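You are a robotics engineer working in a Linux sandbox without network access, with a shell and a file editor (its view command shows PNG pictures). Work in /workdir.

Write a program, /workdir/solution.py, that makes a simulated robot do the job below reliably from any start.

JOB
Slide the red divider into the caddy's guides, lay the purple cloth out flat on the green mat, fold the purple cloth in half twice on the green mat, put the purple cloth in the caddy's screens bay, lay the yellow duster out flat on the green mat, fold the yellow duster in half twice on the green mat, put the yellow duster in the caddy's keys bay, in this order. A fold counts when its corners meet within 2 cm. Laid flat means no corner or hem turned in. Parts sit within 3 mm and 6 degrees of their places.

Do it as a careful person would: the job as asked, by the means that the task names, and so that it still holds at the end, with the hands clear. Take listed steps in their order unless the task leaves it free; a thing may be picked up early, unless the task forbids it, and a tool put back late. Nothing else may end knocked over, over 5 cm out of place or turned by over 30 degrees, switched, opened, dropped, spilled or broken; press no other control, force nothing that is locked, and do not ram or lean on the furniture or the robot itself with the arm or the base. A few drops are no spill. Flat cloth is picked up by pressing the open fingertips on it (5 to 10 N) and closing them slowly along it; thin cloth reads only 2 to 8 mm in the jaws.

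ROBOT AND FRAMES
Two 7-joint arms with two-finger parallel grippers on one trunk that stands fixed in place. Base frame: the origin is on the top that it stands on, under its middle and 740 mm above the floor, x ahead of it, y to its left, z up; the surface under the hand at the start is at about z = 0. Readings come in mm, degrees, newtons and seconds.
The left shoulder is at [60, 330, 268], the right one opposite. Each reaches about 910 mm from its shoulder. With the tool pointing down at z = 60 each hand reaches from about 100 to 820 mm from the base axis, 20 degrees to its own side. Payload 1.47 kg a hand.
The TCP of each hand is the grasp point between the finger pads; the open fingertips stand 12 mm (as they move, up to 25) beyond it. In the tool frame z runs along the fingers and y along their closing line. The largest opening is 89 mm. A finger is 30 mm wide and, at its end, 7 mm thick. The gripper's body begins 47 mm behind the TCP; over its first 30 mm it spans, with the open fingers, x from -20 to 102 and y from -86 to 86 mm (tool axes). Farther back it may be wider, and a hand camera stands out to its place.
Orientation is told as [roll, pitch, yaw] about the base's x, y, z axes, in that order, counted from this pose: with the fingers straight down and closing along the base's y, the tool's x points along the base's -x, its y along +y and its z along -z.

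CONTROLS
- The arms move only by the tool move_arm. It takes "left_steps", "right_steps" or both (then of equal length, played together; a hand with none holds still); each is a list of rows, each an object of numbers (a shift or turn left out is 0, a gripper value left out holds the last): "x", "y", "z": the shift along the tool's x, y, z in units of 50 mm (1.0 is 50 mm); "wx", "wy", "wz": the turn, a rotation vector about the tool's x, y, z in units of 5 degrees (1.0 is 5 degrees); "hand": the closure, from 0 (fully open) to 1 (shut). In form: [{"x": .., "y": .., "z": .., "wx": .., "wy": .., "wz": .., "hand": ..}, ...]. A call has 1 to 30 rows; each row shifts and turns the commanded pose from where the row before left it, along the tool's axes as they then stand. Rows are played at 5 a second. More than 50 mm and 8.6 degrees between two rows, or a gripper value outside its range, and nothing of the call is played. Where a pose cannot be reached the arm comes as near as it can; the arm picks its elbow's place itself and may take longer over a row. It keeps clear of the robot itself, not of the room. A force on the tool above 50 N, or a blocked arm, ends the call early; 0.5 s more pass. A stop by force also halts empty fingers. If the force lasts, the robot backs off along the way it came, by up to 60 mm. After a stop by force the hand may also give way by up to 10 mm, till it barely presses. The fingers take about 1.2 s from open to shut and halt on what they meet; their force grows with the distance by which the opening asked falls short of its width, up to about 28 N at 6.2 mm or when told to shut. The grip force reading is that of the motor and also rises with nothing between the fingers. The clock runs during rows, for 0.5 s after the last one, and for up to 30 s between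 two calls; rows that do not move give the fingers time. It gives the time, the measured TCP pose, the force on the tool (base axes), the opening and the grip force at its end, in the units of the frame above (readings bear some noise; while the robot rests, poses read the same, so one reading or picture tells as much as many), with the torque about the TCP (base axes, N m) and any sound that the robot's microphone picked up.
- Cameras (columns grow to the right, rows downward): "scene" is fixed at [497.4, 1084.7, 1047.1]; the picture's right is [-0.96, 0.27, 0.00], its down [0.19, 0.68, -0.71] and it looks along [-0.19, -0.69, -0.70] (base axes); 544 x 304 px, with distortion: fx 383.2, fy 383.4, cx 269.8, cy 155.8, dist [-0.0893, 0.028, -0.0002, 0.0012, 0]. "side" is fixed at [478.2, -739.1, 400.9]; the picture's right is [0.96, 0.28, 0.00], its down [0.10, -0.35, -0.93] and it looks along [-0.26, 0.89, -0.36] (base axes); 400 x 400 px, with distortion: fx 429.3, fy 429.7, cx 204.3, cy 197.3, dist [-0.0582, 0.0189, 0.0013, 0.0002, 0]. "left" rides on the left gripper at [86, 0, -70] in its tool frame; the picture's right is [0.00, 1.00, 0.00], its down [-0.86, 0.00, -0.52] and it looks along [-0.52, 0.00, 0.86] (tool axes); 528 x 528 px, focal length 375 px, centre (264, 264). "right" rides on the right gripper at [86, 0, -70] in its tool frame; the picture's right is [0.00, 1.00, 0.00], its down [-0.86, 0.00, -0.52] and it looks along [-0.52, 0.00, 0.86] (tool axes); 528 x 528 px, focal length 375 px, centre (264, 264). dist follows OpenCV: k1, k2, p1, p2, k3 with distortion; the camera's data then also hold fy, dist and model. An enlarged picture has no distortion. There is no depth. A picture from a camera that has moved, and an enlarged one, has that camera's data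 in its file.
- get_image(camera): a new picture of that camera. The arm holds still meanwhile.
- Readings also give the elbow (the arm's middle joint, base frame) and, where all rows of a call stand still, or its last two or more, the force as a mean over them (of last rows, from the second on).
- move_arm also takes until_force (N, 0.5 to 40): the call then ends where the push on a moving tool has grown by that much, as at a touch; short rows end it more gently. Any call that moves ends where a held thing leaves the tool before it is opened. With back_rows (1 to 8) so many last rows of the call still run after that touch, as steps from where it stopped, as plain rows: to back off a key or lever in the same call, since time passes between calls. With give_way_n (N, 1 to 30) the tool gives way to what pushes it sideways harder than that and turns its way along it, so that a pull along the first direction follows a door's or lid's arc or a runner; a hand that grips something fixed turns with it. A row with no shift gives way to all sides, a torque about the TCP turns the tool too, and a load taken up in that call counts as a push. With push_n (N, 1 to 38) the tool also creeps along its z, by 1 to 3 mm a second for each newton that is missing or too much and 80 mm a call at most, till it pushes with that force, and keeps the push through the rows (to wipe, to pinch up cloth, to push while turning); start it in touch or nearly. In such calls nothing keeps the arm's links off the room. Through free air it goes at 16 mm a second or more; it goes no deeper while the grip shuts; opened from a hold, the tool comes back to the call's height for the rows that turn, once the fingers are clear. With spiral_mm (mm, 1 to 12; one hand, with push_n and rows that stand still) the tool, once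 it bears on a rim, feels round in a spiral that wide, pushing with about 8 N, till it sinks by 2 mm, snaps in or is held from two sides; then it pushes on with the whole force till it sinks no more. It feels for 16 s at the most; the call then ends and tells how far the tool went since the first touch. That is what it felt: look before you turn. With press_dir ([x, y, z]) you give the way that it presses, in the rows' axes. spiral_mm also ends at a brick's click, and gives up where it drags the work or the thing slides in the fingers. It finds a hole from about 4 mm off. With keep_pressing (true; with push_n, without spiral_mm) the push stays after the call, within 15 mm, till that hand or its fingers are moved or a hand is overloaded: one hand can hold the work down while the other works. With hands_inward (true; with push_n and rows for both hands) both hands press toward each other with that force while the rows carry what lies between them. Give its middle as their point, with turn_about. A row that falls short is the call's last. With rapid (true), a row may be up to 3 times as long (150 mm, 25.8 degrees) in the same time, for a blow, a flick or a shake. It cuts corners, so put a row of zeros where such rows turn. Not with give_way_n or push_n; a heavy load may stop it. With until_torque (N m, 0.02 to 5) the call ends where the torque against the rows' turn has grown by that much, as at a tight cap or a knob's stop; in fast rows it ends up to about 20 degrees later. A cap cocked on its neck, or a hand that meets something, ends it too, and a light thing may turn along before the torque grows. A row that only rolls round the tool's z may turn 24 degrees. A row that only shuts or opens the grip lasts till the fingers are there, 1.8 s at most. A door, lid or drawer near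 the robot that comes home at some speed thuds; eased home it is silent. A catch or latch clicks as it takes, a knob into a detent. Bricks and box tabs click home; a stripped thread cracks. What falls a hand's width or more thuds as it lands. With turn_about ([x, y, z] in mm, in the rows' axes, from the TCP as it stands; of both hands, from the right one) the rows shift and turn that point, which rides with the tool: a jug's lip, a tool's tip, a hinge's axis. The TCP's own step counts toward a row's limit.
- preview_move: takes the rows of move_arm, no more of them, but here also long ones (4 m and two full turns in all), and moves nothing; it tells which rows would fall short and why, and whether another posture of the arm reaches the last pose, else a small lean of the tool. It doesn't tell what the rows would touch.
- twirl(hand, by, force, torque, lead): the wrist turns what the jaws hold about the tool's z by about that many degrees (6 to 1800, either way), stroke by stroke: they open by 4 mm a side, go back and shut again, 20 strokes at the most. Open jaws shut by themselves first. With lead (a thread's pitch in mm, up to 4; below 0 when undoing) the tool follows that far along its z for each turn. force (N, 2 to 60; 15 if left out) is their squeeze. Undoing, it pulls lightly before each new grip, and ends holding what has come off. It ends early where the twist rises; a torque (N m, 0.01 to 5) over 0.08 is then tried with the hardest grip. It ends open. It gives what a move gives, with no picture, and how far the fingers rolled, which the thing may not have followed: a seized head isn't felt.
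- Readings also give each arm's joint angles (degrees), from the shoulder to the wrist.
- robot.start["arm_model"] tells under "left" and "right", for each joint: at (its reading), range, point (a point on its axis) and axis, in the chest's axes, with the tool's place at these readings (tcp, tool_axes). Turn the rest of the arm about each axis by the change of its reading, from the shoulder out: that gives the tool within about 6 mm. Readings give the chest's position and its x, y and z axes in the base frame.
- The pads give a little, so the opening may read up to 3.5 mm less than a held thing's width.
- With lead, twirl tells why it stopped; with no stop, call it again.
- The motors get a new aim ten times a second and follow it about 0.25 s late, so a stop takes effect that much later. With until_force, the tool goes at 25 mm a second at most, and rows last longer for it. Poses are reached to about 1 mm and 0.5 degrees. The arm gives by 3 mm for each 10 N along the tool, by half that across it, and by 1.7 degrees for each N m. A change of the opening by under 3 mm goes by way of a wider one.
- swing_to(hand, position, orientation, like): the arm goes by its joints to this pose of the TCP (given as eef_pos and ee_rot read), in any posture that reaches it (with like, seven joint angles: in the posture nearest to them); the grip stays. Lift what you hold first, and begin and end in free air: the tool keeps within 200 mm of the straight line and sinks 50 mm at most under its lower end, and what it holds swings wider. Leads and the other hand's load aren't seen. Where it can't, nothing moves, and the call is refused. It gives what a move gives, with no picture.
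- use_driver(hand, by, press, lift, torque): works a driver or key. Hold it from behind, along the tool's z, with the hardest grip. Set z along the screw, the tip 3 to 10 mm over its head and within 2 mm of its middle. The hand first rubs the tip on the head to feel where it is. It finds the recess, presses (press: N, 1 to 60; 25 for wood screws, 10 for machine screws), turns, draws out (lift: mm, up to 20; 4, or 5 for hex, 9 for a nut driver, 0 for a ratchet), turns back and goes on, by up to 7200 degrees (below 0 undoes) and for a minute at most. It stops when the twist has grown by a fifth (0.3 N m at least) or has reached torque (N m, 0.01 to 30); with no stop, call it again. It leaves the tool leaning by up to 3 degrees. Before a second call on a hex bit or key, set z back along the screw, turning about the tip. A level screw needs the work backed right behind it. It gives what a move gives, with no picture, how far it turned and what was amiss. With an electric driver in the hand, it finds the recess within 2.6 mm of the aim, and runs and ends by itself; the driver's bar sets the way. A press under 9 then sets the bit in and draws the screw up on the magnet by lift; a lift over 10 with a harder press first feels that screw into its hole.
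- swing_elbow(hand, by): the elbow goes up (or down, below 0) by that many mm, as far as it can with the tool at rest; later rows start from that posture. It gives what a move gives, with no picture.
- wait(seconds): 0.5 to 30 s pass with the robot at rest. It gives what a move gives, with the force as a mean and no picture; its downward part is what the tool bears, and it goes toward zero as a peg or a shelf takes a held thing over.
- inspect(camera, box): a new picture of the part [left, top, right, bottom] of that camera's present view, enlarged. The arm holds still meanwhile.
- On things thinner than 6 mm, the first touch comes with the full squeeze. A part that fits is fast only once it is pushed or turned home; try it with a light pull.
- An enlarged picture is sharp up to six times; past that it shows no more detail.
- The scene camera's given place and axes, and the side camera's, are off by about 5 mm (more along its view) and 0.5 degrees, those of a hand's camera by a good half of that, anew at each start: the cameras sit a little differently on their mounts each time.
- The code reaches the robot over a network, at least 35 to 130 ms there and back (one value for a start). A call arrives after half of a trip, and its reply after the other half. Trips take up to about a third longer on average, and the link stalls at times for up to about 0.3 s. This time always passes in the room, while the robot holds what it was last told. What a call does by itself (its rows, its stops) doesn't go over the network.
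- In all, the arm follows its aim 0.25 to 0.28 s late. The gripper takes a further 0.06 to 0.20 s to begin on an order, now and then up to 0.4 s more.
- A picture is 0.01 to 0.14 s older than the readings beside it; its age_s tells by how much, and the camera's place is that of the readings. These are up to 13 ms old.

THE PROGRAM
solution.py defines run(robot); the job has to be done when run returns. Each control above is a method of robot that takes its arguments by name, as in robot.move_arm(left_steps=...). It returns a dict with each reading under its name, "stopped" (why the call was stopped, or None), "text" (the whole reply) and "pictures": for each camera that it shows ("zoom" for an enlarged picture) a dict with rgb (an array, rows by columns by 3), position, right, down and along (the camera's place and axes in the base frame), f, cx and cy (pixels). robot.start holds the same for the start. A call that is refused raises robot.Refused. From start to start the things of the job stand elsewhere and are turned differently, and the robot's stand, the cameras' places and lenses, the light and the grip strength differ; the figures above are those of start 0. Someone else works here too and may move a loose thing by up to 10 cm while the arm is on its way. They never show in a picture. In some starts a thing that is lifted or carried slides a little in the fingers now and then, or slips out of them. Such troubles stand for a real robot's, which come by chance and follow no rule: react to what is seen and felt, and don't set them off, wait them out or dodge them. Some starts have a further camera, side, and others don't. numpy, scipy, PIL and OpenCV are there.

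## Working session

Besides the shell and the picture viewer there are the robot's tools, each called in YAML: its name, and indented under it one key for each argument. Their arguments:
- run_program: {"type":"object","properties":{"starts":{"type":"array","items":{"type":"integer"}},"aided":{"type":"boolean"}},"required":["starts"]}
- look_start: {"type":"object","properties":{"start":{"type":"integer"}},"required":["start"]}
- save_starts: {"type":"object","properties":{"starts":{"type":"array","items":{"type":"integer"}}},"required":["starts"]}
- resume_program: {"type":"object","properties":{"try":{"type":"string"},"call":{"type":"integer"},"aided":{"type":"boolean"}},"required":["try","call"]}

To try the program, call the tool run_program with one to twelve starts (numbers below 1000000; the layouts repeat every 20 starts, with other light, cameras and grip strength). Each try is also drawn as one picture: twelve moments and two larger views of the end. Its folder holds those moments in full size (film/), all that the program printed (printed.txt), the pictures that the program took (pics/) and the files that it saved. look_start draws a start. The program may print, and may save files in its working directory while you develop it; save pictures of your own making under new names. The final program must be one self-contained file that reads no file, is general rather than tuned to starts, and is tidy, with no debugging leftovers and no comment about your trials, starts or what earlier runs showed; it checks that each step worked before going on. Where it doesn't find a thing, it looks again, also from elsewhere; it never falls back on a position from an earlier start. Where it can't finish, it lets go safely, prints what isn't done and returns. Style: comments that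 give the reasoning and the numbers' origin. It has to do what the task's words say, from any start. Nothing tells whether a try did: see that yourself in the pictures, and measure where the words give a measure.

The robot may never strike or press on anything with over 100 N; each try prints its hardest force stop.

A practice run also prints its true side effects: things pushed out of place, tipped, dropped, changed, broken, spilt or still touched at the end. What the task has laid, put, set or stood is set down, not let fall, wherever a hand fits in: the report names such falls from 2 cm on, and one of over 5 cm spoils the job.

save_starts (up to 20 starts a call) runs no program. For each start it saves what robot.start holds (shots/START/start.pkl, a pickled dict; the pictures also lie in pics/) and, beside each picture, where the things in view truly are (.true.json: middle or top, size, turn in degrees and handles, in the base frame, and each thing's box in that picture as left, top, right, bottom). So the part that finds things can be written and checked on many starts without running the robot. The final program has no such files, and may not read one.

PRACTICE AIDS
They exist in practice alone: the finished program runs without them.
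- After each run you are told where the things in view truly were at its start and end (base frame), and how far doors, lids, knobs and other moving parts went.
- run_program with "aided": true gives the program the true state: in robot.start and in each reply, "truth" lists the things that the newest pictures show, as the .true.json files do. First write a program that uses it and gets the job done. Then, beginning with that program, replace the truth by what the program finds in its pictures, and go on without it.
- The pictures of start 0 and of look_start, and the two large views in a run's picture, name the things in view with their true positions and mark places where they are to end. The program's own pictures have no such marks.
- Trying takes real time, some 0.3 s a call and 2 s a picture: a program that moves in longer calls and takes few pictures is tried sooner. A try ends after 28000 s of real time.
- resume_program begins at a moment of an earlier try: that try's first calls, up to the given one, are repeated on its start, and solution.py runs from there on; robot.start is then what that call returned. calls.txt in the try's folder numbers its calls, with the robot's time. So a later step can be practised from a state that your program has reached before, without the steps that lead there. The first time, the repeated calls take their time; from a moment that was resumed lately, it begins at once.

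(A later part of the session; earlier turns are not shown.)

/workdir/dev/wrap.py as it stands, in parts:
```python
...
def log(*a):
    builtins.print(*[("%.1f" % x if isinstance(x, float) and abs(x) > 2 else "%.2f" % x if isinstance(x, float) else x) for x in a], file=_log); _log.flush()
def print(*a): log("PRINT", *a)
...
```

View /workdir/tmp/m.png

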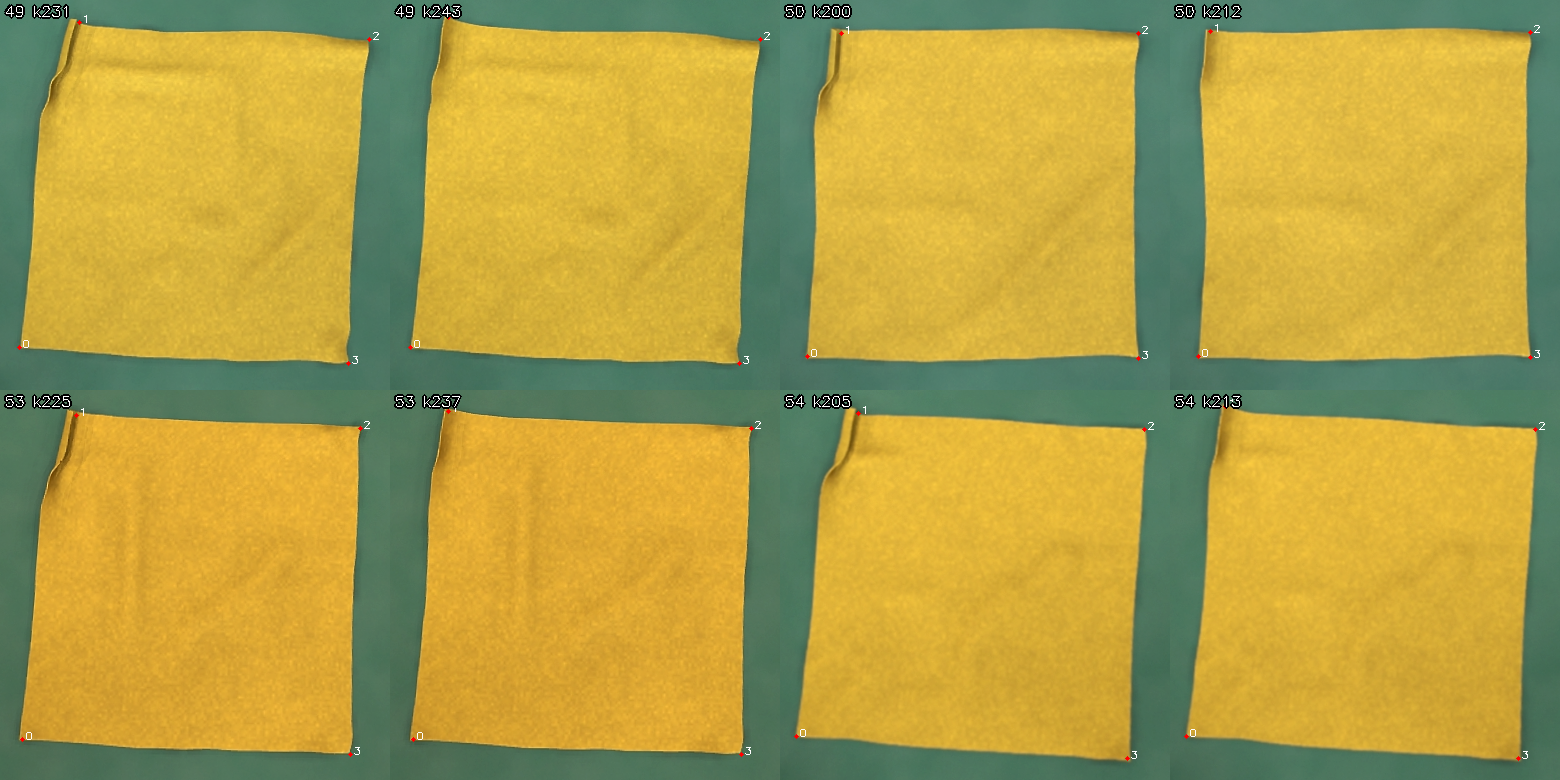

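```bash
cd /workdir && cat > dev/sg.py <<'E'
# stow grips: state before, gap, state after
import re,glob,sys
import numpy as np
f=lambda v:','.join('%d'%x for x in v)
for run in sys.argv[1:]:
  for d in sorted(glob.glob('/workdir/runs/%s_*'%run),key=lambda d:int(d.split('start')[1])):
    c=None;col='P';out='';on=False;rnd=0
    for l in open(d+'/log.txt'):
        if 'TRUTH' in l and '[[' in l: c=np.array(eval(re.search(r"\[\[.*\]\]",l).group(0)))
        if l.startswith('DONE') and 'purple' in l: col='Y';rnd=0
        if l.startswith('GRIP1'):
            m=c.mean(0); o=[int(np.argmax((c-m)[:,:2]@v)) for v in ((-1,1),(1,1),(-1,-1),(1,-1))]; rnd+=1
        if l.startswith(('FOLD2','STOWED')):
            q=c[o]; on=True; out+=' %s[y %d %d %d x %d z %d =%d]'%(l[0],*[(q[i]-q[1])[1] for i in (0,2,3)],(q[3]-q[1])[0],(q[3]-q[1])[2],np.linalg.norm(q[:,None]-q,axis=2).max())
        if l.startswith('TAKE') and on: out+=' g%s'%l.split(':')[1].strip(' }\n')
        if l.startswith(('STOWED','AGAIN')) and on:
            if ' g' in out: print(col+str(rnd),run+'.'+d.split('start')[1],out)
            out='';on=False
E
python3 dev/sg.py 071 073 | sort; ls runs | cut -d_ -f1 | uniq -c | tail -22 | tr '\n' ' '; ls dev | tr '\n' ' '
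```

```text
P1 071.32  F[y 3 12 2 x -4 z 10 =13] g3.3 S[y 3 4 -9 x 1 z 15 =17]
P1 071.33  F[y 6 5 -4 x -4 z 7 =13] g2.8 S[y -12 -9 -9 x -37 z 7 =53]
P1 071.34  F[y 3 6 -1 x -2 z 10 =11] g2.5 F[y 10 14 6 x 2 z 9 =17] g3.0 S[y 3 1 -12 x -38 z 8 =40]
P1 071.35  F[y 4 5 3 x 2 z 9 =12] g2.7 F[y 10 16 15 x 8 z 8 =20] g3.5 S[y 3 3 3 x 3 z 12 =12]
P1 071.36  F[y 6 10 7 x 4 z 11 =13] g3.0 S[y 6 7 3 x 1 z 14 =14]
P1 071.37  F[y 6 13 2 x 4 z 11 =16] g3.3 S[y 20 21 14 x -27 z 6 =32]
P1 071.38  F[y 4 4 1 x 1 z 11 =12] g2.8 S[y 4 3 0 x -1 z 12 =13]
P1 071.39  F[y 5 12 1 x -3 z 6 =13] g2.8 S[y 34 37 31 x -38 z 3 =56]
P1 071.40  F[y 7 6 1 x -2 z 11 =12] g3.6 S[y 4 5 1 x -1 z 14 =14]
P1 071.41  F[y 3 2 -3 x 0 z 9 =10] g2.7 F[y 15 15 16 x 6 z 7 =18] g2.7 F[y 25 24 21 x 5 z 7 =25] g2.7 F[y 27 28 26 x 8 z 7 =29] g2.5 F[y 29 32 30 x 10 z 7 =33]
P1 071.42  F[y 12 8 0 x -2 z 6 =14] g2.3 F[y 20 19 16 x 2 z 6 =20] g9.3 F[y 27 26 24 x 6 z 5 =28] g2.8 S[y 22 23 8 x -7 z 4 =23]
P1 071.43  F[y 6 14 -1 x -11 z 3 =21] g2.7 F[y 13 21 10 x -13 z 3 =21] g8.3 F[y 19 29 21 x -7 z 3 =30] g2.9 S[y 11 14 -2 x -20 z 3 =21]
P1 073.44  F[y 4 10 6 x -1 z 11 =12] g2.6 F[y 20 34 33 x 8 z 7 =34] g2.6 F[y 26 40 39 x 12 z 7 =41] g2.6 F[y 22 36 36 x 12 z 4 =38] g3.2 S[y 22 35 28 x -2 z 11 =35]
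P1 073.46  F[y 5 6 4 x 4 z 10 =11] g3.2 S[y 2 4 3 x 5 z 10 =12]
P1 073.47  F[y 3 11 4 x -3 z 3 =11] g3.4 S[y 2 8 -5 x -10 z 4 =19]
P1 073.48  F[y 2 2 -2 x -6 z 7 =9] g3.3 S[y -1 1 -8 x -19 z 5 =21]
P1 073.49  F[y 3 3 -3 x -1 z 9 =11] g2.6 F[y 10 12 10 x 3 z 9 =14] g8.3 F[y 17 22 20 x 7 z 7 =24] g3.5 S[y 17 19 12 x -4 z 10 =20]
P1 073.50  F[y 5 6 4 x 0 z 9 =10] g3.3 S[y 4 2 -3 x -6 z 8 =10]
P1 073.51  F[y 6 2 2 x -3 z 7 =7] g3.0 S[y 4 3 -6 x -13 z 3 =14]
P1 073.52  F[y 2 4 3 x 2 z 10 =10] g3.3 S[y 1 -2 -5 x -5 z 14 =15]
P1 073.53  F[y 6 10 9 x 5 z 8 =13] g3.1 S[y 3 2 -4 x -7 z 8 =11]
P1 073.54  F[y 3 1 -4 x -2 z 9 =11] g3.4 S[y -3 -3 -6 x -9 z 12 =16]
P1 073.55  F[y 7 5 0 x 1 z 5 =8] g2.8 S[y 6 6 6 x 4 z 6 =9]
P2 071.41  F[y -2 14 2 x -3 z 6 =17] g3.2 S[y 1 4 -6 x -8 z 8 =14]
P2 073.51  F[y 2 3 -4 x 3 z 16 =17] g3.2 S[y 7 6 6 x 19 z 16 =25]
P3 073.45  F[y 7 -1 8 x 3 z 8 =15] g3.2 S[y -2 -9 1 x 2 z 11 =17]
P3 073.47  F[y -3 0 -1 x 4 z 12 =12] g3.0 S[y -7 -9 -5 x 7 z 13 =18]
P3 073.51  F[y -1 15 -1 x -2 z 21 =21] g2.2 F[y 9 24 20 x 6 z 21 =29] g2.8 S[y 12 20 7 x 6 z 20 =22]
Y1 071.32  F[y 6 9 2 x -1 z 12 =12] g4.6 S[y 8 7 0 x -4 z 14 =14]
Y1 071.33  F[y 8 9 0 x -2 z 14 =14] g2.4 F[y 20 22 18 x 5 z 10 =23] g3.4 S[y 24 21 -6 x -15 z 12 =36]
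Y1 071.34  F[y 6 16 10 x 0 z 12 =19] g3.2 S[y 1 3 -2 x -13 z 16 =20]
Y1 071.35  F[y -4 14 -2 x -10 z 11 =21] g9.3 F[y 7 25 15 x -4 z 8 =25] g3.0 S[y 2 21 -4 x -14 z 11 =30]
Y1 071.36  F[y 4 -1 6 x -3 z 14 =16] g3.2 S[y 6 -7 1 x 2 z 20 =20]
Y1 071.37  F[y 3 10 1 x -6 z 9 =12] g3.4 S[y 3 4 -5 x -2 z 13 =14]
Y1 071.38  F[y 13 11 1 x -1 z 11 =14] g2.6 F[y 17 18 11 x 0 z 12 =19] g3.2 S[y 3 1 -5 x -8 z 16 =18]
Y1 071.39  F[y 10 18 14 x 4 z 10 =20] g3.6 S[y 5 4 -5 x -6 z 13 =15]
Y1 071.40  F[y 7 10 6 x 2 z 11 =12] g3.1 S[y 3 5 2 x -2 z 14 =14]
Y1 071.41  F[y 4 4 0 x 0 z 10 =11] g3.2 S[y 5 4 0 x -1 z 14 =14]
Y1 071.42  F[y 8 14 4 x 4 z 12 =19] g2.7 F[y 15 23 16 x 8 z 6 =26] g2.8 S[y 4 2 -13 x -8 z 12 =19]
Y1 073.44  F[y 16 17 15 x -10 z 10 =21] g3.0 S[y 16 15 11 x -20 z 12 =26]
Y1 073.45  F[y 9 15 3 x 7 z 13 =20] g3.9 S[y 4 6 -3 x 6 z 17 =18]
Y1 073.46  F[y 7 13 13 x 8 z 7 =29] g3.1 S[y 2 14 10 x -3 z 15 =18]
Y1 073.47  F[y 7 15 5 x 2 z 12 =18] g3.1 S[y 9 4 -6 x 0 z 16 =21]
Y1 073.48  F[y 5 4 -1 x -3 z 12 =12] g3.1 S[y 5 8 -2 x -4 z 16 =18]
Y1 073.49  F[y 8 10 8 x 3 z 11 =13] g3.3 S[y 7 7 2 x -5 z 14 =15]
Y1 073.50  F[y 15 15 7 x 3 z 10 =16] g3.2 S[y 1 3 0 x -5 z 14 =14]
Y1 073.51  F[y 8 14 5 x -1 z 12 =16] g2.5 F[y 22 29 25 x 6 z 10 =30] g2.3 F[y 27 37 32 x 7 z 8 =38] g2.6 F[y 25 35 30 x 7 z 6 =36] g3.1 S[y 56 53 41 x 2 z 12 =56]
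Y1 073.52  F[y 34 32 30 x -6 z 8 =34] g2.5 F[y 38 50 51 x 4 z 0 =51] g3.0 S[y 25 39 35 x 3 z 9 =39]
Y1 073.53  F[y 12 11 2 x 4 z 18 =18] g5.2 S[y 4 2 -13 x 1 z 19 =23]
Y1 073.54  F[y 8 6 2 x 1 z 10 =12] g3.6 S[y -3 -5 -13 x -2 z 18 =22]
Y1 073.55  F[y 2 8 5 x 5 z 9 =16] g3.0 S[y 1 -2 -12 x -11 z 11 =19]
Y2 071.43  F[y -4 18 4 x 4 z 19 =22] g2.8 S[y 0 28 13 x 25 z 19 =37]
Y2 073.44  F[y 2 3 -7 x -2 z 6 =12] g2.3 F[y 12 15 5 x 1 z 4 =18] g2.7 F[y 14 21 10 x 8 z 3 =24] g2.8 S[y 14 18 4 x 4 z 6 =21]
Y2 073.51  F[y 4 0 -4 x -3 z 13 =13] g3.3 S[y 0 -4 -15 x -7 z 19 =25]
Y2 073.52  F[y 4 9 4 x -1 z 12 =12] g2.5 F[y 13 16 22 x 7 z 18 =29] g2.6 F[y 18 24 30 x 7 z 14 =33] g2.9 S[y 24 26 20 x 3 z 14 =26]
Y4 073.55  F[y 1 13 -2 x 2 z 16 =18] g3.0 S[y 6 10 -7 x 3 z 15 =19]
      1 052       1 053      12 054       1 055      12 056       1 057      12 058       1 059       1 060       1 061      12 062      12 063      12 064       1 065       1 066       1 067      12 068      12 069      12 070      12 071      12 072      12 073 at.py b10.py b11.py b12.py b13.py b14.py b15.py b5.py b6.py b7.py b8.py b9.py base.py build.sh cj.py clamp.py corners.py cr.py cs.py cy.py d1.py d2.py d3.py d4.py d5.py d6.py dr.py e1.py e2.py e3.py e4.py e5.py e6.py e7.py e8.py ed.py f1.py f1b.py f1c.py f1d.py f2.py f2u.py f2v.py f2w.py f2x.py f2y.py f2z.py fl.py g2.py h1.py h2.py hg.py injaw.py jaws.py kp.py l.py last.sh lg.py lint.py lk.py ly.py ly2.py mkres.sh mont.py off.py pc.py pics.py q.py rel.py res.py rl.py rs.py sb.py sg.py sh.py show.sh st.py stages.py sum.py t.sh takes.py tk.py uh.py unf.py view.py wrap.py 
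```

```bash
cd /workdir && python3 dev/sg.py 063 064 068 069 070 072 2>&1 | grep -E "g(1\.|2\.[0-7]|[6-9]\.)" | sort | cut -c1-200; grep -n "for bite, lead\|for bite" old/src*/p6.py | cut -c1-160; cat dev/b14.py
```

```text
P1 063.0  F[y 6 43 30 x 7 z 0 =49] g2.6 S[y 6 32 16 x -6 z 4 =42]
P1 063.1  F[y 48 34 31 x 2 z 12 =55] g2.1 S[y 61 67 -25 x -40 z 1 =207]
P1 063.7  F[y 5 4 1 x -6 z 1 =7] g2.5 S[y 3 3 -11 x -12 z 3 =17]
P1 064.3  F[y 2 10 3 x 1 z 13 =17] g2.7 S[y 1 -6 -16 x -11 z 12 =22]
P1 064.7  F[y 4 8 5 x 0 z 8 =9] g2.6 S[y 8 10 -17 x -14 z 7 =31]
P1 064.9  F[y 3 9 0 x 3 z 9 =14] g9.1 g2.3 S[y 12 14 -7 x -8 z 9 =25]
P1 068.0  F[y 6 4 3 x 0 z 6 =8] g1.0 S[y -28 -32 -2 x -2 z 16 =86]
P1 068.11  F[y 6 12 9 x 0 z 6 =13] g9.3 S[y 0 -172 -176 x -111 z -9 =208]
P1 068.2  F[y 9 16 7 x -4 z 9 =16] g1.9 S[y 13 -7 16 x -124 z 4 =125]
P1 068.3  F[y 8 11 4 x 0 z 9 =12] g2.2 S[y 60 61 55 x -13 z 6 =62]
P1 070.10  F[y 7 7 4 x 2 z 10 =10] g2.5 S[y 22 22 -3 x -67 z 8 =67]
P1 070.3  F[y 4 6 -5 x -3 z 15 =16] g2.6 S[y 61 58 51 x -61 z 13 =83]
P1 072.5  F[y 8 13 5 x 2 z 9 =20] g2.3 S[y 26 42 18 x -28 z 0 =174]
P2 069.22  F[y 2 -1 -4 x -6 z 10 =12] g2.1 F[y 17 14 8 x -4 z 11 =20] g6.2 S[y 70 70 -45 x -56 z 12 =172]
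P2 069.23  F[y 3 6 1 x 2 z 5 =7] g2.4 F[y 11 14 13 x 4 z 8 =15] g3.0 S[y 3 6 4 x 0 z 10 =10]
old/src11/p6.py:518:        for bite, lead in ((OPT["bite4"], OPT["lead4"]), (25, 4), (23, 2), (28, 2)):
old/src12/p6.py:518:        for bite, lead in ((OPT["bite4"], OPT["lead4"]), (22, 4), (24, 2), (21, 2)):
old/src3/p6.py:365:        for bite in (OPT["bite2"], OPT["bite2"] + 4, OPT["bite2"] + 8):
PATHS = dict(A=((-112,0,130),(-60,0,95),(-20,0,60),(18,0,42),(46,0,14)),
             D=((-112,0,135),(-62,0,95),(-46,0,50),(-25,0,16),(46,0,14)),
             E=((-112,0,130),(-60,0,95),(-28,0,42),(0,0,16),(46,0,14)),
             G=((-112,-45,135),(-62,-22,95),(-46,-16,50),(-25,-12,16),(46,10,14)),
             H=((-60,0,160),(-30,0,125),(0,0,90),(28,0,55),(50,0,14)))
def cstow(self, packet, end, order):
    arms, bench, hand, share = self.arms, self.bench, "right", OPT["share4"]
    for bite, lead in ((OPT["bite4"], OPT["lead4"]), (22, 4), (24, 2)):
        bench.park("left")
        edge = packet.side_edge(packet.side_toward(-self.left), share)
        yaw = nearest(jaws_along(edge.inward, heading(-end * bench.caddy.axes[0])), easy_yaw(hand, packet.middle))
        if self.clamp({hand: (edge, yaw)}, bite, 10, lead) and 2.1 < arms.gap(hand) < 6: break
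        self.let_go(hand); packet = self.find(packet.middle, 4); log("FOLD2")
    start = arms.place(hand)[:2]
    arms.go({hand: [fingertips(start + edge.inward * s, z, yaw) for s, z in ((10, 50), (35, 95), (40, 170))]}, step=20)
    bay = bench.bay(end); way = toward(nearest(bay.angle + 90, heading(-edge.inward), 180)); yaw = jaws_along(way, yaw)
    middle = bay.middle + (share - 0.5) * CLOTH_SIDE / 2 * perp(way)
    for i, name in enumerate(order):
        arms.go({hand: fingertips(bay.middle - way * 115, 170, yaw)}, step=30, rest=4)
        self.eyes.snap(hand); tlog(self.colour); log("CYC", name, "h")
        path = [fingertips(middle + way * s + perp(way) * a, z, yaw) for s, a, z in PATHS[name]]
        if i == 0:
            for w in path[:-1]:
                arms.go({hand: w}, step=12); self.eyes.snap(hand); tlog(self.colour); log("CYC", name, "w")
            path = path[-1:]
        self.lower({hand: path}, 12)
        self.eyes.snap(hand); tlog(self.colour); log("CYC", name, "e", arms.gap(hand))
        if not self.holds(hand): break
        if i < len(order) - 1:
            arms.go({hand: [fingertips(middle + way * s, z, yaw) for s, z in ((36, 50), (10, 95), (5, 170))]}, step=20)
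    self.let_go(hand)
    packet = self.find(bay.middle, 4)
    log("STOWED", bay.outside(packet.outline).max())
def dev_run(robot):
    n = layout(robot) % 12
    B = quick_bench(robot)
    colour, end = ("yellow", 1) if n < 4 else ("purple", -1)
    v = [(21, 20, .33), (21, 20, .24), (21, 20, .42), (25, 20, .33)][n % 4]
    OPT.update(dict(zip(("bite4", "lead4", "share4"), v)), tries=5, peek=0, share2=0.3); log("OPT", *v)
    C = Cloth(B, colour, colour)
    packet = C.second_fold(C.first_fold(C.spread(B.glimpse(colour, 4000, C.home))))
    o = "ADEGH" * 3
    cstow(C, packet, end, o[n % 5:][:10])
    log("DONE")
```

```bash
cd /workdir && for r in 062 063 064 068 069 070 072; do for d in runs/${r}_*; do n=${d##*start}; o=$(grep -m1 '^OPT' $d/log.txt | cut -c5-60); python3 - "$r" "$n" "$o" <<'E'
import sys,subprocess,os
r,n,o=sys.argv[1:]
f='/tmp/sg_%s.txt'%r
if not os.path.exists(f): open(f,'w').write(subprocess.run(['python3','dev/sg.py',r],capture_output=True,text=True).stdout)
for l in open(f):
    if l.split()[1]==r+'.'+n: print(o,'::',l.strip()[:170])
E
done; done; cat dev/base.py | head -40
```

```text
4 2 :: P1 063.0  F[y 6 43 30 x 7 z 0 =49] g2.6 S[y 6 32 16 x -6 z 4 =42]
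7 2 :: P1 063.1  F[y 48 34 31 x 2 z 12 =55] g2.1 S[y 61 67 -25 x -40 z 1 =207]
7 8 :: P1 063.11  F[y 1 12 5 x -2 z 9 =13] g2.8 S[y 2 3 -11 x -10 z 7 =18]
4 8 :: P1 063.2  F[y 18 18 -14 x 3 z 10 =38] g3.2 S[y 5 4 -10 x 5 z 13 =26]
7 8 :: P1 063.3  F[y 11 10 5 x -8 z 15 =17] g3.1 S[y 4 6 -5 x -7 z 13 =15]
7 2 :: P1 063.5  F[y 7 11 5 x 0 z 11 =15] g3.3 S[y 4 4 -16 x -8 z 15 =23]
4 8 :: P1 063.6  F[y 24 24 20 x 6 z 2 =30] g4.5 S[y 6 8 2 x -7 z 7 =10]
7 8 :: P1 063.7  F[y 5 4 1 x -6 z 1 =7] g2.5 S[y 3 3 -11 x -12 z 3 =17]
4 2 :: P1 063.8  F[y 16 13 11 x -3 z 5 =20] g3.1 S[y 2 0 -4 x -14 z 8 =16]
7 2 :: P1 063.9  F[y 1 8 2 x 0 z 5 =9] g3.5 S[y 4 0 -12 x -11 z 4 =17]
{'left': -12.6} 3 5 :: P1 064.0  F[y -2 18 12 x 4 z 6 =21] g3.1 S[y 6 2 -20 x -16 z 7 =31]
{'left': 12.6} 3 5 :: P1 064.1  F[y -2 33 -5 x -23 z 3 =49] g3.0 S[y -7 21 -12 x -24 z 3 =43]
{'right': -12.6} 4.5 5 :: P1 064.10  F[y 2 14 13 x 7 z 8 =25] g3.6 S[y 15 14 6 x 0 z 6 =24]
{'right': 12.6} 4.5 5 :: P1 064.11  F[y 4 8 6 x -1 z 8 =10] g4.9 S[y 7 4 1 x -2 z 9 =11]
{'right': -12.6} 3 5 :: P1 064.2  F[y 5 10 3 x -2 z 10 =11] g3.0 S[y 4 6 -20 x -15 z 10 =32]
{'right': 12.6} 3 5 :: P1 064.3  F[y 2 10 3 x 1 z 13 =17] g2.7 S[y 1 -6 -16 x -11 z 12 =22]
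{'left': -12.6} 6 5 :: P1 064.4  F[y 1 16 3 x -7 z 10 =21] g2.9 S[y 7 12 -2 x 5 z 14 =22]
{'left': 12.6} 6 5 :: P1 064.5  F[y -1 13 1 x -14 z 4 =17] g3.6 S[y -7 9 -5 x -4 z 11 =20]
{'right': -12.6} 6 5 :: P1 064.6  F[y 5 11 11 x 6 z 7 =18] g3.3 S[y 1 7 4 x 8 z 6 =26]
{'right': 12.6} 6 5 :: P1 064.7  F[y 4 8 5 x 0 z 8 =9] g2.6 S[y 8 10 -17 x -14 z 7 =31]
{'left': -12.6} 4.5 5 :: P1 064.8  F[y 4 12 4 x 4 z 8 =15] g3.0 S[y 6 9 -10 x -10 z 4 =25]
{'left': 12.6} 4.5 5 :: P1 064.9  F[y 3 9 0 x 3 z 9 =14] g9.1 g2.3 S[y 12 14 -7 x -8 z 9 =25]
('thick', 0.5, 15, 16) :: P1 068.0  F[y 6 4 3 x 0 z 6 =8] g1.0 S[y -28 -32 -2 x -2 z 16 =86]
('thick', 0.33, 19, 10) :: P1 068.1  F[y 5 14 8 x 0 z 10 =14] g3.2 S[y 4 9 4 x -3 z 13 =13]
('left', 0.6, 32, 2) :: P1 068.10  F[y -2 11 2 x 8 z 16 =18] g2.9 S[y 82 88 76 x -16 z 9 =89]
('near', 0.4, 32, 2) :: P1 068.11  F[y 6 12 9 x 0 z 6 =13] g9.3 S[y 0 -172 -176 x -111 z -9 =208]
('far', 0.5, 23, 2) :: P1 068.2  F[y 9 16 7 x -4 z 9 =16] g1.9 S[y 13 -7 16 x -124 z 4 =125]
('left', 0.6, 35, 2) :: P1 068.3  F[y 8 11 4 x 0 z 9 =12] g2.2 S[y 60 61 55 x -13 z 6 =62]
('near', 0.4, 35, 2) :: P1 068.5  F[y 9 15 12 x 4 z 8 =16] g10.9 S[y -7 -158 -157 x -9 z -34 =162]
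('near', 0.4, 27, 2) :: P1 068.6  F[y 3 12 10 x 2 z 9 =14] g10.3 S[y -123 -124 -128 x 0 z 7 =128]
('thick', 0.5, 15, 16) :: P1 068.7  F[y 6 -1 3 x -2 z 3 =7] g2.8 S[y 5 -3 1 x -2 z 3 =9]
('thick', 0.33, 19, 10) :: P1 068.8  F[y 4 9 5 x 3 z 5 =14] g3.2 S[y 6 6 -5 x -10 z 3 =15]
('reject2', 1) :: P1 069.20  F[y 4 11 2 x -3 z 4 =13] g3.2 S[y 5 12 0 x 0 z 8 =19]
('rejectS', 1) :: P1 069.21  F[y 4 2 -5 x -5 z 8 =11] g3.2 S[y 3 -14 -17 x -19 z 4 =26]
('rejectS', 1) :: P2 069.21  F[y 1 5 -1 x 2 z 13 =13] g3.3 S[y 6 9 2 x 7 z 14 =16]
('rejectF', 1) :: P2 069.22  F[y 2 -1 -4 x -6 z 10 =12] g2.1 F[y 17 14 8 x -4 z 11 =20] g6.2 S[y 70 70 -45 x -56 z 12 =172]
('rejectS', 1) :: P1 069.23  F[y 5 4 -3 x -4 z 13 =13] g3.3 S[y 3 2 -18 x -13 z 14 =26]
('rejectS', 1) :: P2 069.23  F[y 3 6 1 x 2 z 5 =7] g2.4 F[y 11 14 13 x 4 z 8 =15] g3.0 S[y 3 6 4 x 0 z 10 =10]
('lead4', 15) ('share4', 0.5) :: P1 069.24  F[y 5 5 2 x -2 z 8 =8] g3.0 S[y 9 -2 -4 x -11 z 9 =19]
('lead4', 15) ('share4', 0.5) :: P2 069.24  F[y -2 1 -5 x 7 z 16 =18] g3.3 S[y 4 4 -2 x 13 z 18 =22]
('lead4', 15) ('share4', 0.5) :: P1 069.25  F[y 7 13 7 x 9 z 13 =17] g3.2 S[y 2 5 -9 x 0 z 16 =18]
('reject2', 1) :: P1 069.27  F[y 9 19 14 x 8 z 6 =23] g2.9 S[y 3 5 2 x -10 z 11 =15]
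('reject2', 1) :: P1 069.28  F[y 3 7 -1 x -4 z 5 =8] g3.9 S[y 9 10 -8 x -7 z 6 =20]
('reject2', 1) :: P2 069.28  F[y 4 2 -7 x -1 z 12 =29] g3.0 S[y 0 -10 -5 x 6 z 14 =36]
('rejectS', 1) :: P2 069.29  F[y -6 10 -11 x -5 z 5 =21] g2.8 S[y -4 9 -7 x 3 z 7 =16]
('lead4', 15) ('share4', 0.5) :: P1 069.30  F[y 6 5 -1 x -5 z 9 =10] g3.5 S[y 6 5 -8 x -7 z 13 =16]
('rejectS', 1) :: P1 069.31  F[y 12 11 6 x 2 z 11 =13] g2.9 S[y -7 0 -12 x 12 z 9 =36]
21 20 0.42 :: P1 070.0  F[y 15 15 17 x 30 z 2 =34] g3.9 S[y 12 12 1 x -5 z 3 =14]
23 20 0.50 :: P1 070.10  F[y 7 7 4 x 2 z 10 =10] g2.5 S[y 22 22 -3 x -67 z 8 =67]
26 6 1 :: P1 070.11  F[y 8 11 7 x 3 z 9 =12] g4.0 S[y 40 39 20 x -20 z 20 =43]
21 20 0.33 :: P1 070.2  F[y 7 7 -2 x -4 z 14 =15] g5.2 S[y 6 1 -10 x -9 z 16 =20]
19 22 0.50 :: P1 070.3  F[y 4 6 -5 x -3 z 15 =16] g2.6 S[y 61 58 51 x -61 z 13 =83]
23 20 0.50 :: P1 070.4  F[y 5 12 9 x 7 z 9 =14] g3.6 S[y 14 18 17 x 3 z 9 =19]
34 6 1 :: P1 070.5  F[y 5 9 1 x 4 z 10 =10] g3.9 S[y 31 33 21 x -22 z 14 =38]
21 20 0.42 :: P1 070.6  F[y 2 2 -1 x 3 z 1 =32] g3.2 S[y 0 0 -3 x 14 z 4 =40]
23 24 0.42 :: P1 070.7  F[y 4 7 -4 x -3 z 1 =11] g3.6 S[y 4 5 1 x 16 z 3 =20]
21 20 0.33 :: P1 070.8  F[y 6 16 13 x 5 z 8 =17] g4.4 S[y 4 4 3 x -11 z 9 =14]
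19 22 0.50 :: P1 070.9  F[y 1 4 0 x 0 z 8 =8] g4.0 S[y 8 7 5 x -2 z 8 =9]
21 20 0.33 :: P1 072.0  F[y 13 11 4 x -10 z 11 =16] g3.3 S[y 19 21 18 x -2 z 14 =22]
25 20 0.33 :: P1 072.11  F[y 6 7 3 x -2 z 10 =10] g4.0 S[y 3 -1 -8 x -3 z 10 =15]
21 20 0.42 :: P1 072.2  F[y 10 11 4 x -2 z 13 =15] g3.3 S[y 1 4 -39 x -5 z 4 =45]
25 20 0.33 :: P1 072.3  F[y 11 10 1 x -4 z 13 =15] g3.5 S[y 4 -11 -13 x -10 z 10 =22]
21 20 0.33 :: P1 072.4  F[y 5 3 0 x 0 z 10 =11] g3.2 S[y -4 6 3 x 5 z 11 =26]
21 20 0.24 :: P1 072.5  F[y 8 13 5 x 2 z 9 =20] g2.3 S[y 26 42 18 x -28 z 0 =174]
21 20 0.42 :: P1 072.6  F[y 6 15 12 x 3 z 10 =16] g3.0 S[y 4 4 0 x -15 z 11 =18]
25 20 0.33 :: P1 072.7  F[y 0 7 -2 x -4 z 8 =10] g3.3 S[y -1 18 13 x 15 z 13 =31]
21 20 0.33 :: P1 072.8  F[y 7 13 8 x 5 z 10 =16] g3.0 S[y 2 -1 -6 x -10 z 12 =16]
import time, pickle
import numpy as np
import cv2
from scipy.spatial.transform import Rotation as Rot

DOWN = np.diag([-1.0, 1.0, -1.0])
HANDS = ("left", "right")
SHOULDER = {"left": np.array([60.0, 330.0]), "right": np.array([60.0, -330.0])}
TIP = 25.0
np.set_printoptions(precision=1, suppress=True, linewidth=200)
_log = open("log.txt", "w")
def log(*a):
    print(*a, file=_log); _log.flush()

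def unit(v):
    v = np.asarray(v, float); return v / (np.linalg.norm(v) + 1e-12)
def heading(v): return float(np.degrees(np.arctan2(v[1], v[0])))
def toward(a): return np.array([np.cos(np.radians(a)), np.sin(np.radians(a))])
def perp(v): return np.array([-v[1], v[0]])
def at(xy, z): return np.array([xy[0], xy[1], z], float)
def closure(mm): return float(np.clip(1 - mm / 89.0, 0, 1))

def axes(q):
    """q = x, y, z, yaw, leanx, leany: lean = the way that the wrist stands off the TCP, degrees."""
    return Rot.from_rotvec([-q[5], q[4], 0], degrees=True).as_matrix() @ Rot.from_euler("z", q[3], degrees=True).as_matrix() @ DOWN

def W(p=None, yaw=None, lean=None, o=None, z=None, n=1):
    return dict(p=p, yaw=yaw, lean=lean, o=o, z=z, n=n)

class Arms:
    def __init__(self, robot):
        self.robot = robot
        self.last = robot.start
        self.q = {}
        for h in HANDS: self.sync(h)
    def measured(self, h):
        r = self.last
        p = np.array(r[h + "_eef_pos"], float)
        R = Rot.from_euler("xyz", r[h + "_ee_rot"], degrees=True).as_matrix()
        up = R[:, 2]; lean = unit(up[:2]) * np.degrees(np.arccos(np.clip(up[2], -1, 1)))
```

```bash
cd /workdir; grep -ln "def quick_bench" dev/*.py; cat dev/q.py | head -50; grep -h "END real" runs/072_*/log.txt runs/070_*/log.txt | tr '\n' ' '; cat dev/ed.py
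```

```text
dev/d6.py
dev/q.py
def quick_bench(robot):
    B = Bench(robot); B.find_mat()
    B.caddy = Rect(np.array([330., -165]), 0., CADDY_SIZE); t = truth("divider stand")
    B.stand = Rect(np.array(t["centre"][:2]), t["yaw"], STAND_SIZE)
    return B
def nth():
    x = truth("divider stand")["centre"][0]
    return int(np.argmin(np.abs(np.array([303, 203, 270, 307, 227, 286, 260, 314, 296, 292]) - x)))
def tcloth(C): return truth(C.colour + (" cloth" if C.colour == "purple" else " duster"))
END real 996.7 END real 414.4 END real 447.1 END real 973.8 END real 944.6 END real 969.9 END real 1028.4 END real 1029.0 END real 946.5 END real 1031.8 END real 951.3 END real 444.9 END real 769.5 END real 946.5 END real 666.2 END real 809.0 END real 814.3 END real 848.2 END real 782.7 END real 697.2 END real 730.0 END real 780.0 END real 684.2 END real 756.4 def _p(f): return '/workdir/src/%s.py'%f if len(f)==2 else f
def sub(f,a,b):
    f=_p(f); s=open(f).read(); assert s.count(a)==1,(f,a,s.count(a)); open(f,'w').write(s.replace(a,b))
def between(f,a,b,new):
    f=_p(f); s=open(f).read(); i=s.index(a); j=s.index(b,i) if b else len(s); open(f,'w').write(s[:i]+new+s[j:])
```

```bash
cd /workdir && cat > dev/sf.py <<'E'
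import re,glob,sys,numpy as np
R=[]
pat=re.compile(r"([lr]) \[([^\]]*)\] e\[([^\]]*)\] F\[([^\]]*)\] o([\d.]+)")
for d in sorted(glob.glob('/workdir/runs/07[13]_*')):
    L=[l for l in open(d+'/log.txt') if l.startswith('  mv#')]
    for a,b,c in zip(L,L[1:],L[2:]):
        if 'push_n' in c and 'push_n' not in b:
            for m,n in zip(pat.findall(b),pat.findall(c)):
                F=np.array(m[3].split(),float); R.append((np.linalg.norm(F),float(m[1].split()[2]),float(n[1].split()[2]),d[-11:],b.split()[0],'STOP' in a,'STOP' in b,'STOP' in c))
R.sort(reverse=True); print(len(R), np.percentile([r[0] for r in R],[50,90,99]))
for r in R[:26]: print('%.1f'%r[0],*r[1:])
print()
for r in sorted(R,key=lambda r:-r[2])[:14]: print('%.1f'%r[0],*r[1:])
E
python3 dev/sf.py; grep -E "mv#(68[7-9]|69[0-9]|70[0-3]) " runs/073_start51/log.txt | cut -c1-190
```

```text
1268 [0.78102497 1.28062485 1.96141058]
35.5 43.8 46.7 073_start51 mv#686 False False False
27.1 40.6 44.3 073_start51 mv#693 False False False
16.5 36.4 37.6 073_start51 mv#699 False False False
8.2 36.0 36.4 073_start51 mv#720 False False False
5.9 34.0 31.8 073_start52 mv#390 False False False
4.5 32.4 31.5 073_start51 mv#836 False False False
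4.1 34.0 25.3 073_start45 mv#458 False False False
3.5 34.3 25.4 073_start51 mv#906 False False False
2.7 45.0 37.2 073_start51 mv#727 False True False
2.5 35.4 25.9 071_start32 mv#303 False False False
2.3 32.0 32.1 073_start55 mv#275 False False False
2.1 30.1 27.8 073_start52 mv#660 False False False
2.1 32.1 26.8 073_start47 mv#307 False False False
1.9 33.0 25.7 071_start37 mv#246 False False False
1.9 31.8 24.6 071_start40 mv#185 False False False
1.8 32.5 26.9 073_start46 mv#149 False False False
1.8 30.7 25.7 073_start45 mv#454 False False False
1.8 32.6 25.8 073_start52 mv#616 False False False
1.7 31.8 27.8 073_start50 mv#227 False False False
1.7 33.4 24.7 073_start47 mv#91 False False False
1.7 32.2 25.5 073_start45 mv#325 False False False
1.7 32.0 32.2 073_start44 mv#346 False False False
1.7 31.8 27.6 071_start36 mv#184 False False False
1.7 32.5 27.6 071_start36 mv#126 False False False
1.7 30.8 24.9 073_start52 mv#498 False False False
1.7 31.9 25.3 073_start45 mv#342 False False False

35.5 43.8 46.7 073_start51 mv#686 False False False
27.1 40.6 44.3 073_start51 mv#693 False False False
16.5 36.4 37.6 073_start51 mv#699 False False False
2.7 45.0 37.2 073_start51 mv#727 False True False
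8.2 36.0 36.4 073_start51 mv#720 False False False
0.9 32.8 32.3 073_start51 mv#160 False False False
1.7 32.0 32.2 073_start44 mv#346 False False False
1.1 32.0 32.2 073_start47 mv#191 False False False
0.9 31.5 32.2 073_start47 mv#197 False False False
2.3 32.0 32.1 073_start55 mv#275 False False False
1.7 33.0 32.0 073_start51 mv#762 False False False
1.2 32.2 31.9 073_start51 mv#285 False False False
5.9 34.0 31.8 073_start52 mv#390 False False False
4.5 32.4 31.5 073_start51 mv#836 False False False
  mv#687 11 t=1653.0 T=3670 r [ 364.2 -144.2   46.7 -217.9    0.3    0. ] e[-1.7 -0.8 14.7] F[-0.7 -1.7 10.3] o13.6 {'push_n': 8}  
  mv#688 4 t=1654.8 T=3674 r [ 364.4 -142.9   45.5 -217.8    0.4    0.3] e[-1.5  0.5 -1.2] F[-0.8 -1.6  4.9] o0.0 {'push_n': 6}  
  mv#689 3 t=1656.0 T=3677 r [ 364.  -144.    57.1 -217.7    0.2    0.4] e[-1.9 -0.6 -0.4] F[-0.6  0.3 -0.1] o0.0   
  mv#690 5 t=1657.9 T=3681 r [ 364.7 -141.7  110.3 -217.7    0.2    0.4] e[0.7 2.3 0.3] F[ 0.4 -0.7 -0.5] o11.8   
  mv#691 6 t=1659.5 T=3684 r [ 368.9 -140.3   85.1 -217.8    0.6    0.3] e[ 3.   3.1 42.1] F[0.2 0.1 2.2] o45.2  STOP stopped in row 5 (right hand): the force on the tool passed its limit at
  mv#692 4 t=1660.8 T=3689 r [ 365.9 -145.1   43.3 -218.    -0.1    0.1] e[ 0.  -1.7  0.3] F[ 0.6 -1.7  4.8] o48.3   
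  mv#693 3 t=1662.7 T=3693 r [ 367.3 -144.4   40.6 -218.2   -0.4   -0.2] e[ 1.4 -1.   8.6] F[-5.4 -1.4 26.5] o50.4   
  mv#694 12 t=1694.4 T=3738 r [ 367.2 -143.7   44.3 -217.8   -0.4    0.1] e[ 1.3 -0.3 12.3] F[ 1.3 -0.3  8.2] o29.9 {'push_n': 8}  
  mv#695 5 t=1715.2 T=3760 r [ 366.4 -143.8   44.3 -217.8   -0.4    0.2] e[ 0.5 -0.4  0. ] F[1.8 0.1 5.8] o29.9 {'push_n': 6}  
  mv#696 3 t=1716.3 T=3764 r [ 365.5 -145.3   47.4 -217.7   -0.3    0.2] e[-0.4 -1.9 -8.9] F[ 0.6  0.6 -0.2] o29.9  STOP stopped in row 3 (right hand): the held thing left the tool; the comm
  mv#697 5 t=1719.5 T=3769 r [ 364.9 -145.   110.9 -217.8   -0.6    0.2] e[-0.4  0.1  0.9] F[-0.2  0.   0.8] o50.1   
  mv#698 6 t=1721.4 T=3773 r [ 367.1 -144.    46.3 -218.    -0.2   -0.2] e[ 1.2 -0.6  3.3] F[ 2.5 -1.4  4.3] o42.4   
  mv#699 3 t=1723.1 T=3777 r [ 368.2 -142.8   36.4 -218.3   -0.2   -0.5] e[2.3 0.6 4.4] F[ 1.4 -2.4 16.3] o42.9   
  mv#700 11 t=1749.8 T=3831 r [ 367.7 -144.1   37.6 -218.2   -0.2   -0.4] e[ 1.8 -0.7  5.6] F[ 2.4 -2.2  8.2] o35.9 {'push_n': 8}  
  mv#701 4 t=1759.9 T=3849 r [ 367.2 -144.9   38.1 -218.4   -0.3   -0.4] e[ 1.3 -1.5  0.5] F[ 2.2 -3.   6.1] o30.2 {'push_n': 6} STOP stopped in row 3 (right hand): the held thing left the t
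  mv#702 3 t=1760.9 T=3851 r [ 366.8 -144.3   42.2 -218.3   -0.2   -0.3] e[-0.4  0.6 -7.9] F[-0.6 -0.1  0.3] o30.3  STOP stopped in row 3 (right hand): the held thing left the tool; the comm
  mv#703 5 t=1767.3 T=3862 r [ 366.3 -144.7  110.  -218.3   -0.3   -0.4] e[-0.3 -0.2  0. ] F[-0.6  1.   0.3] o42.7   
```

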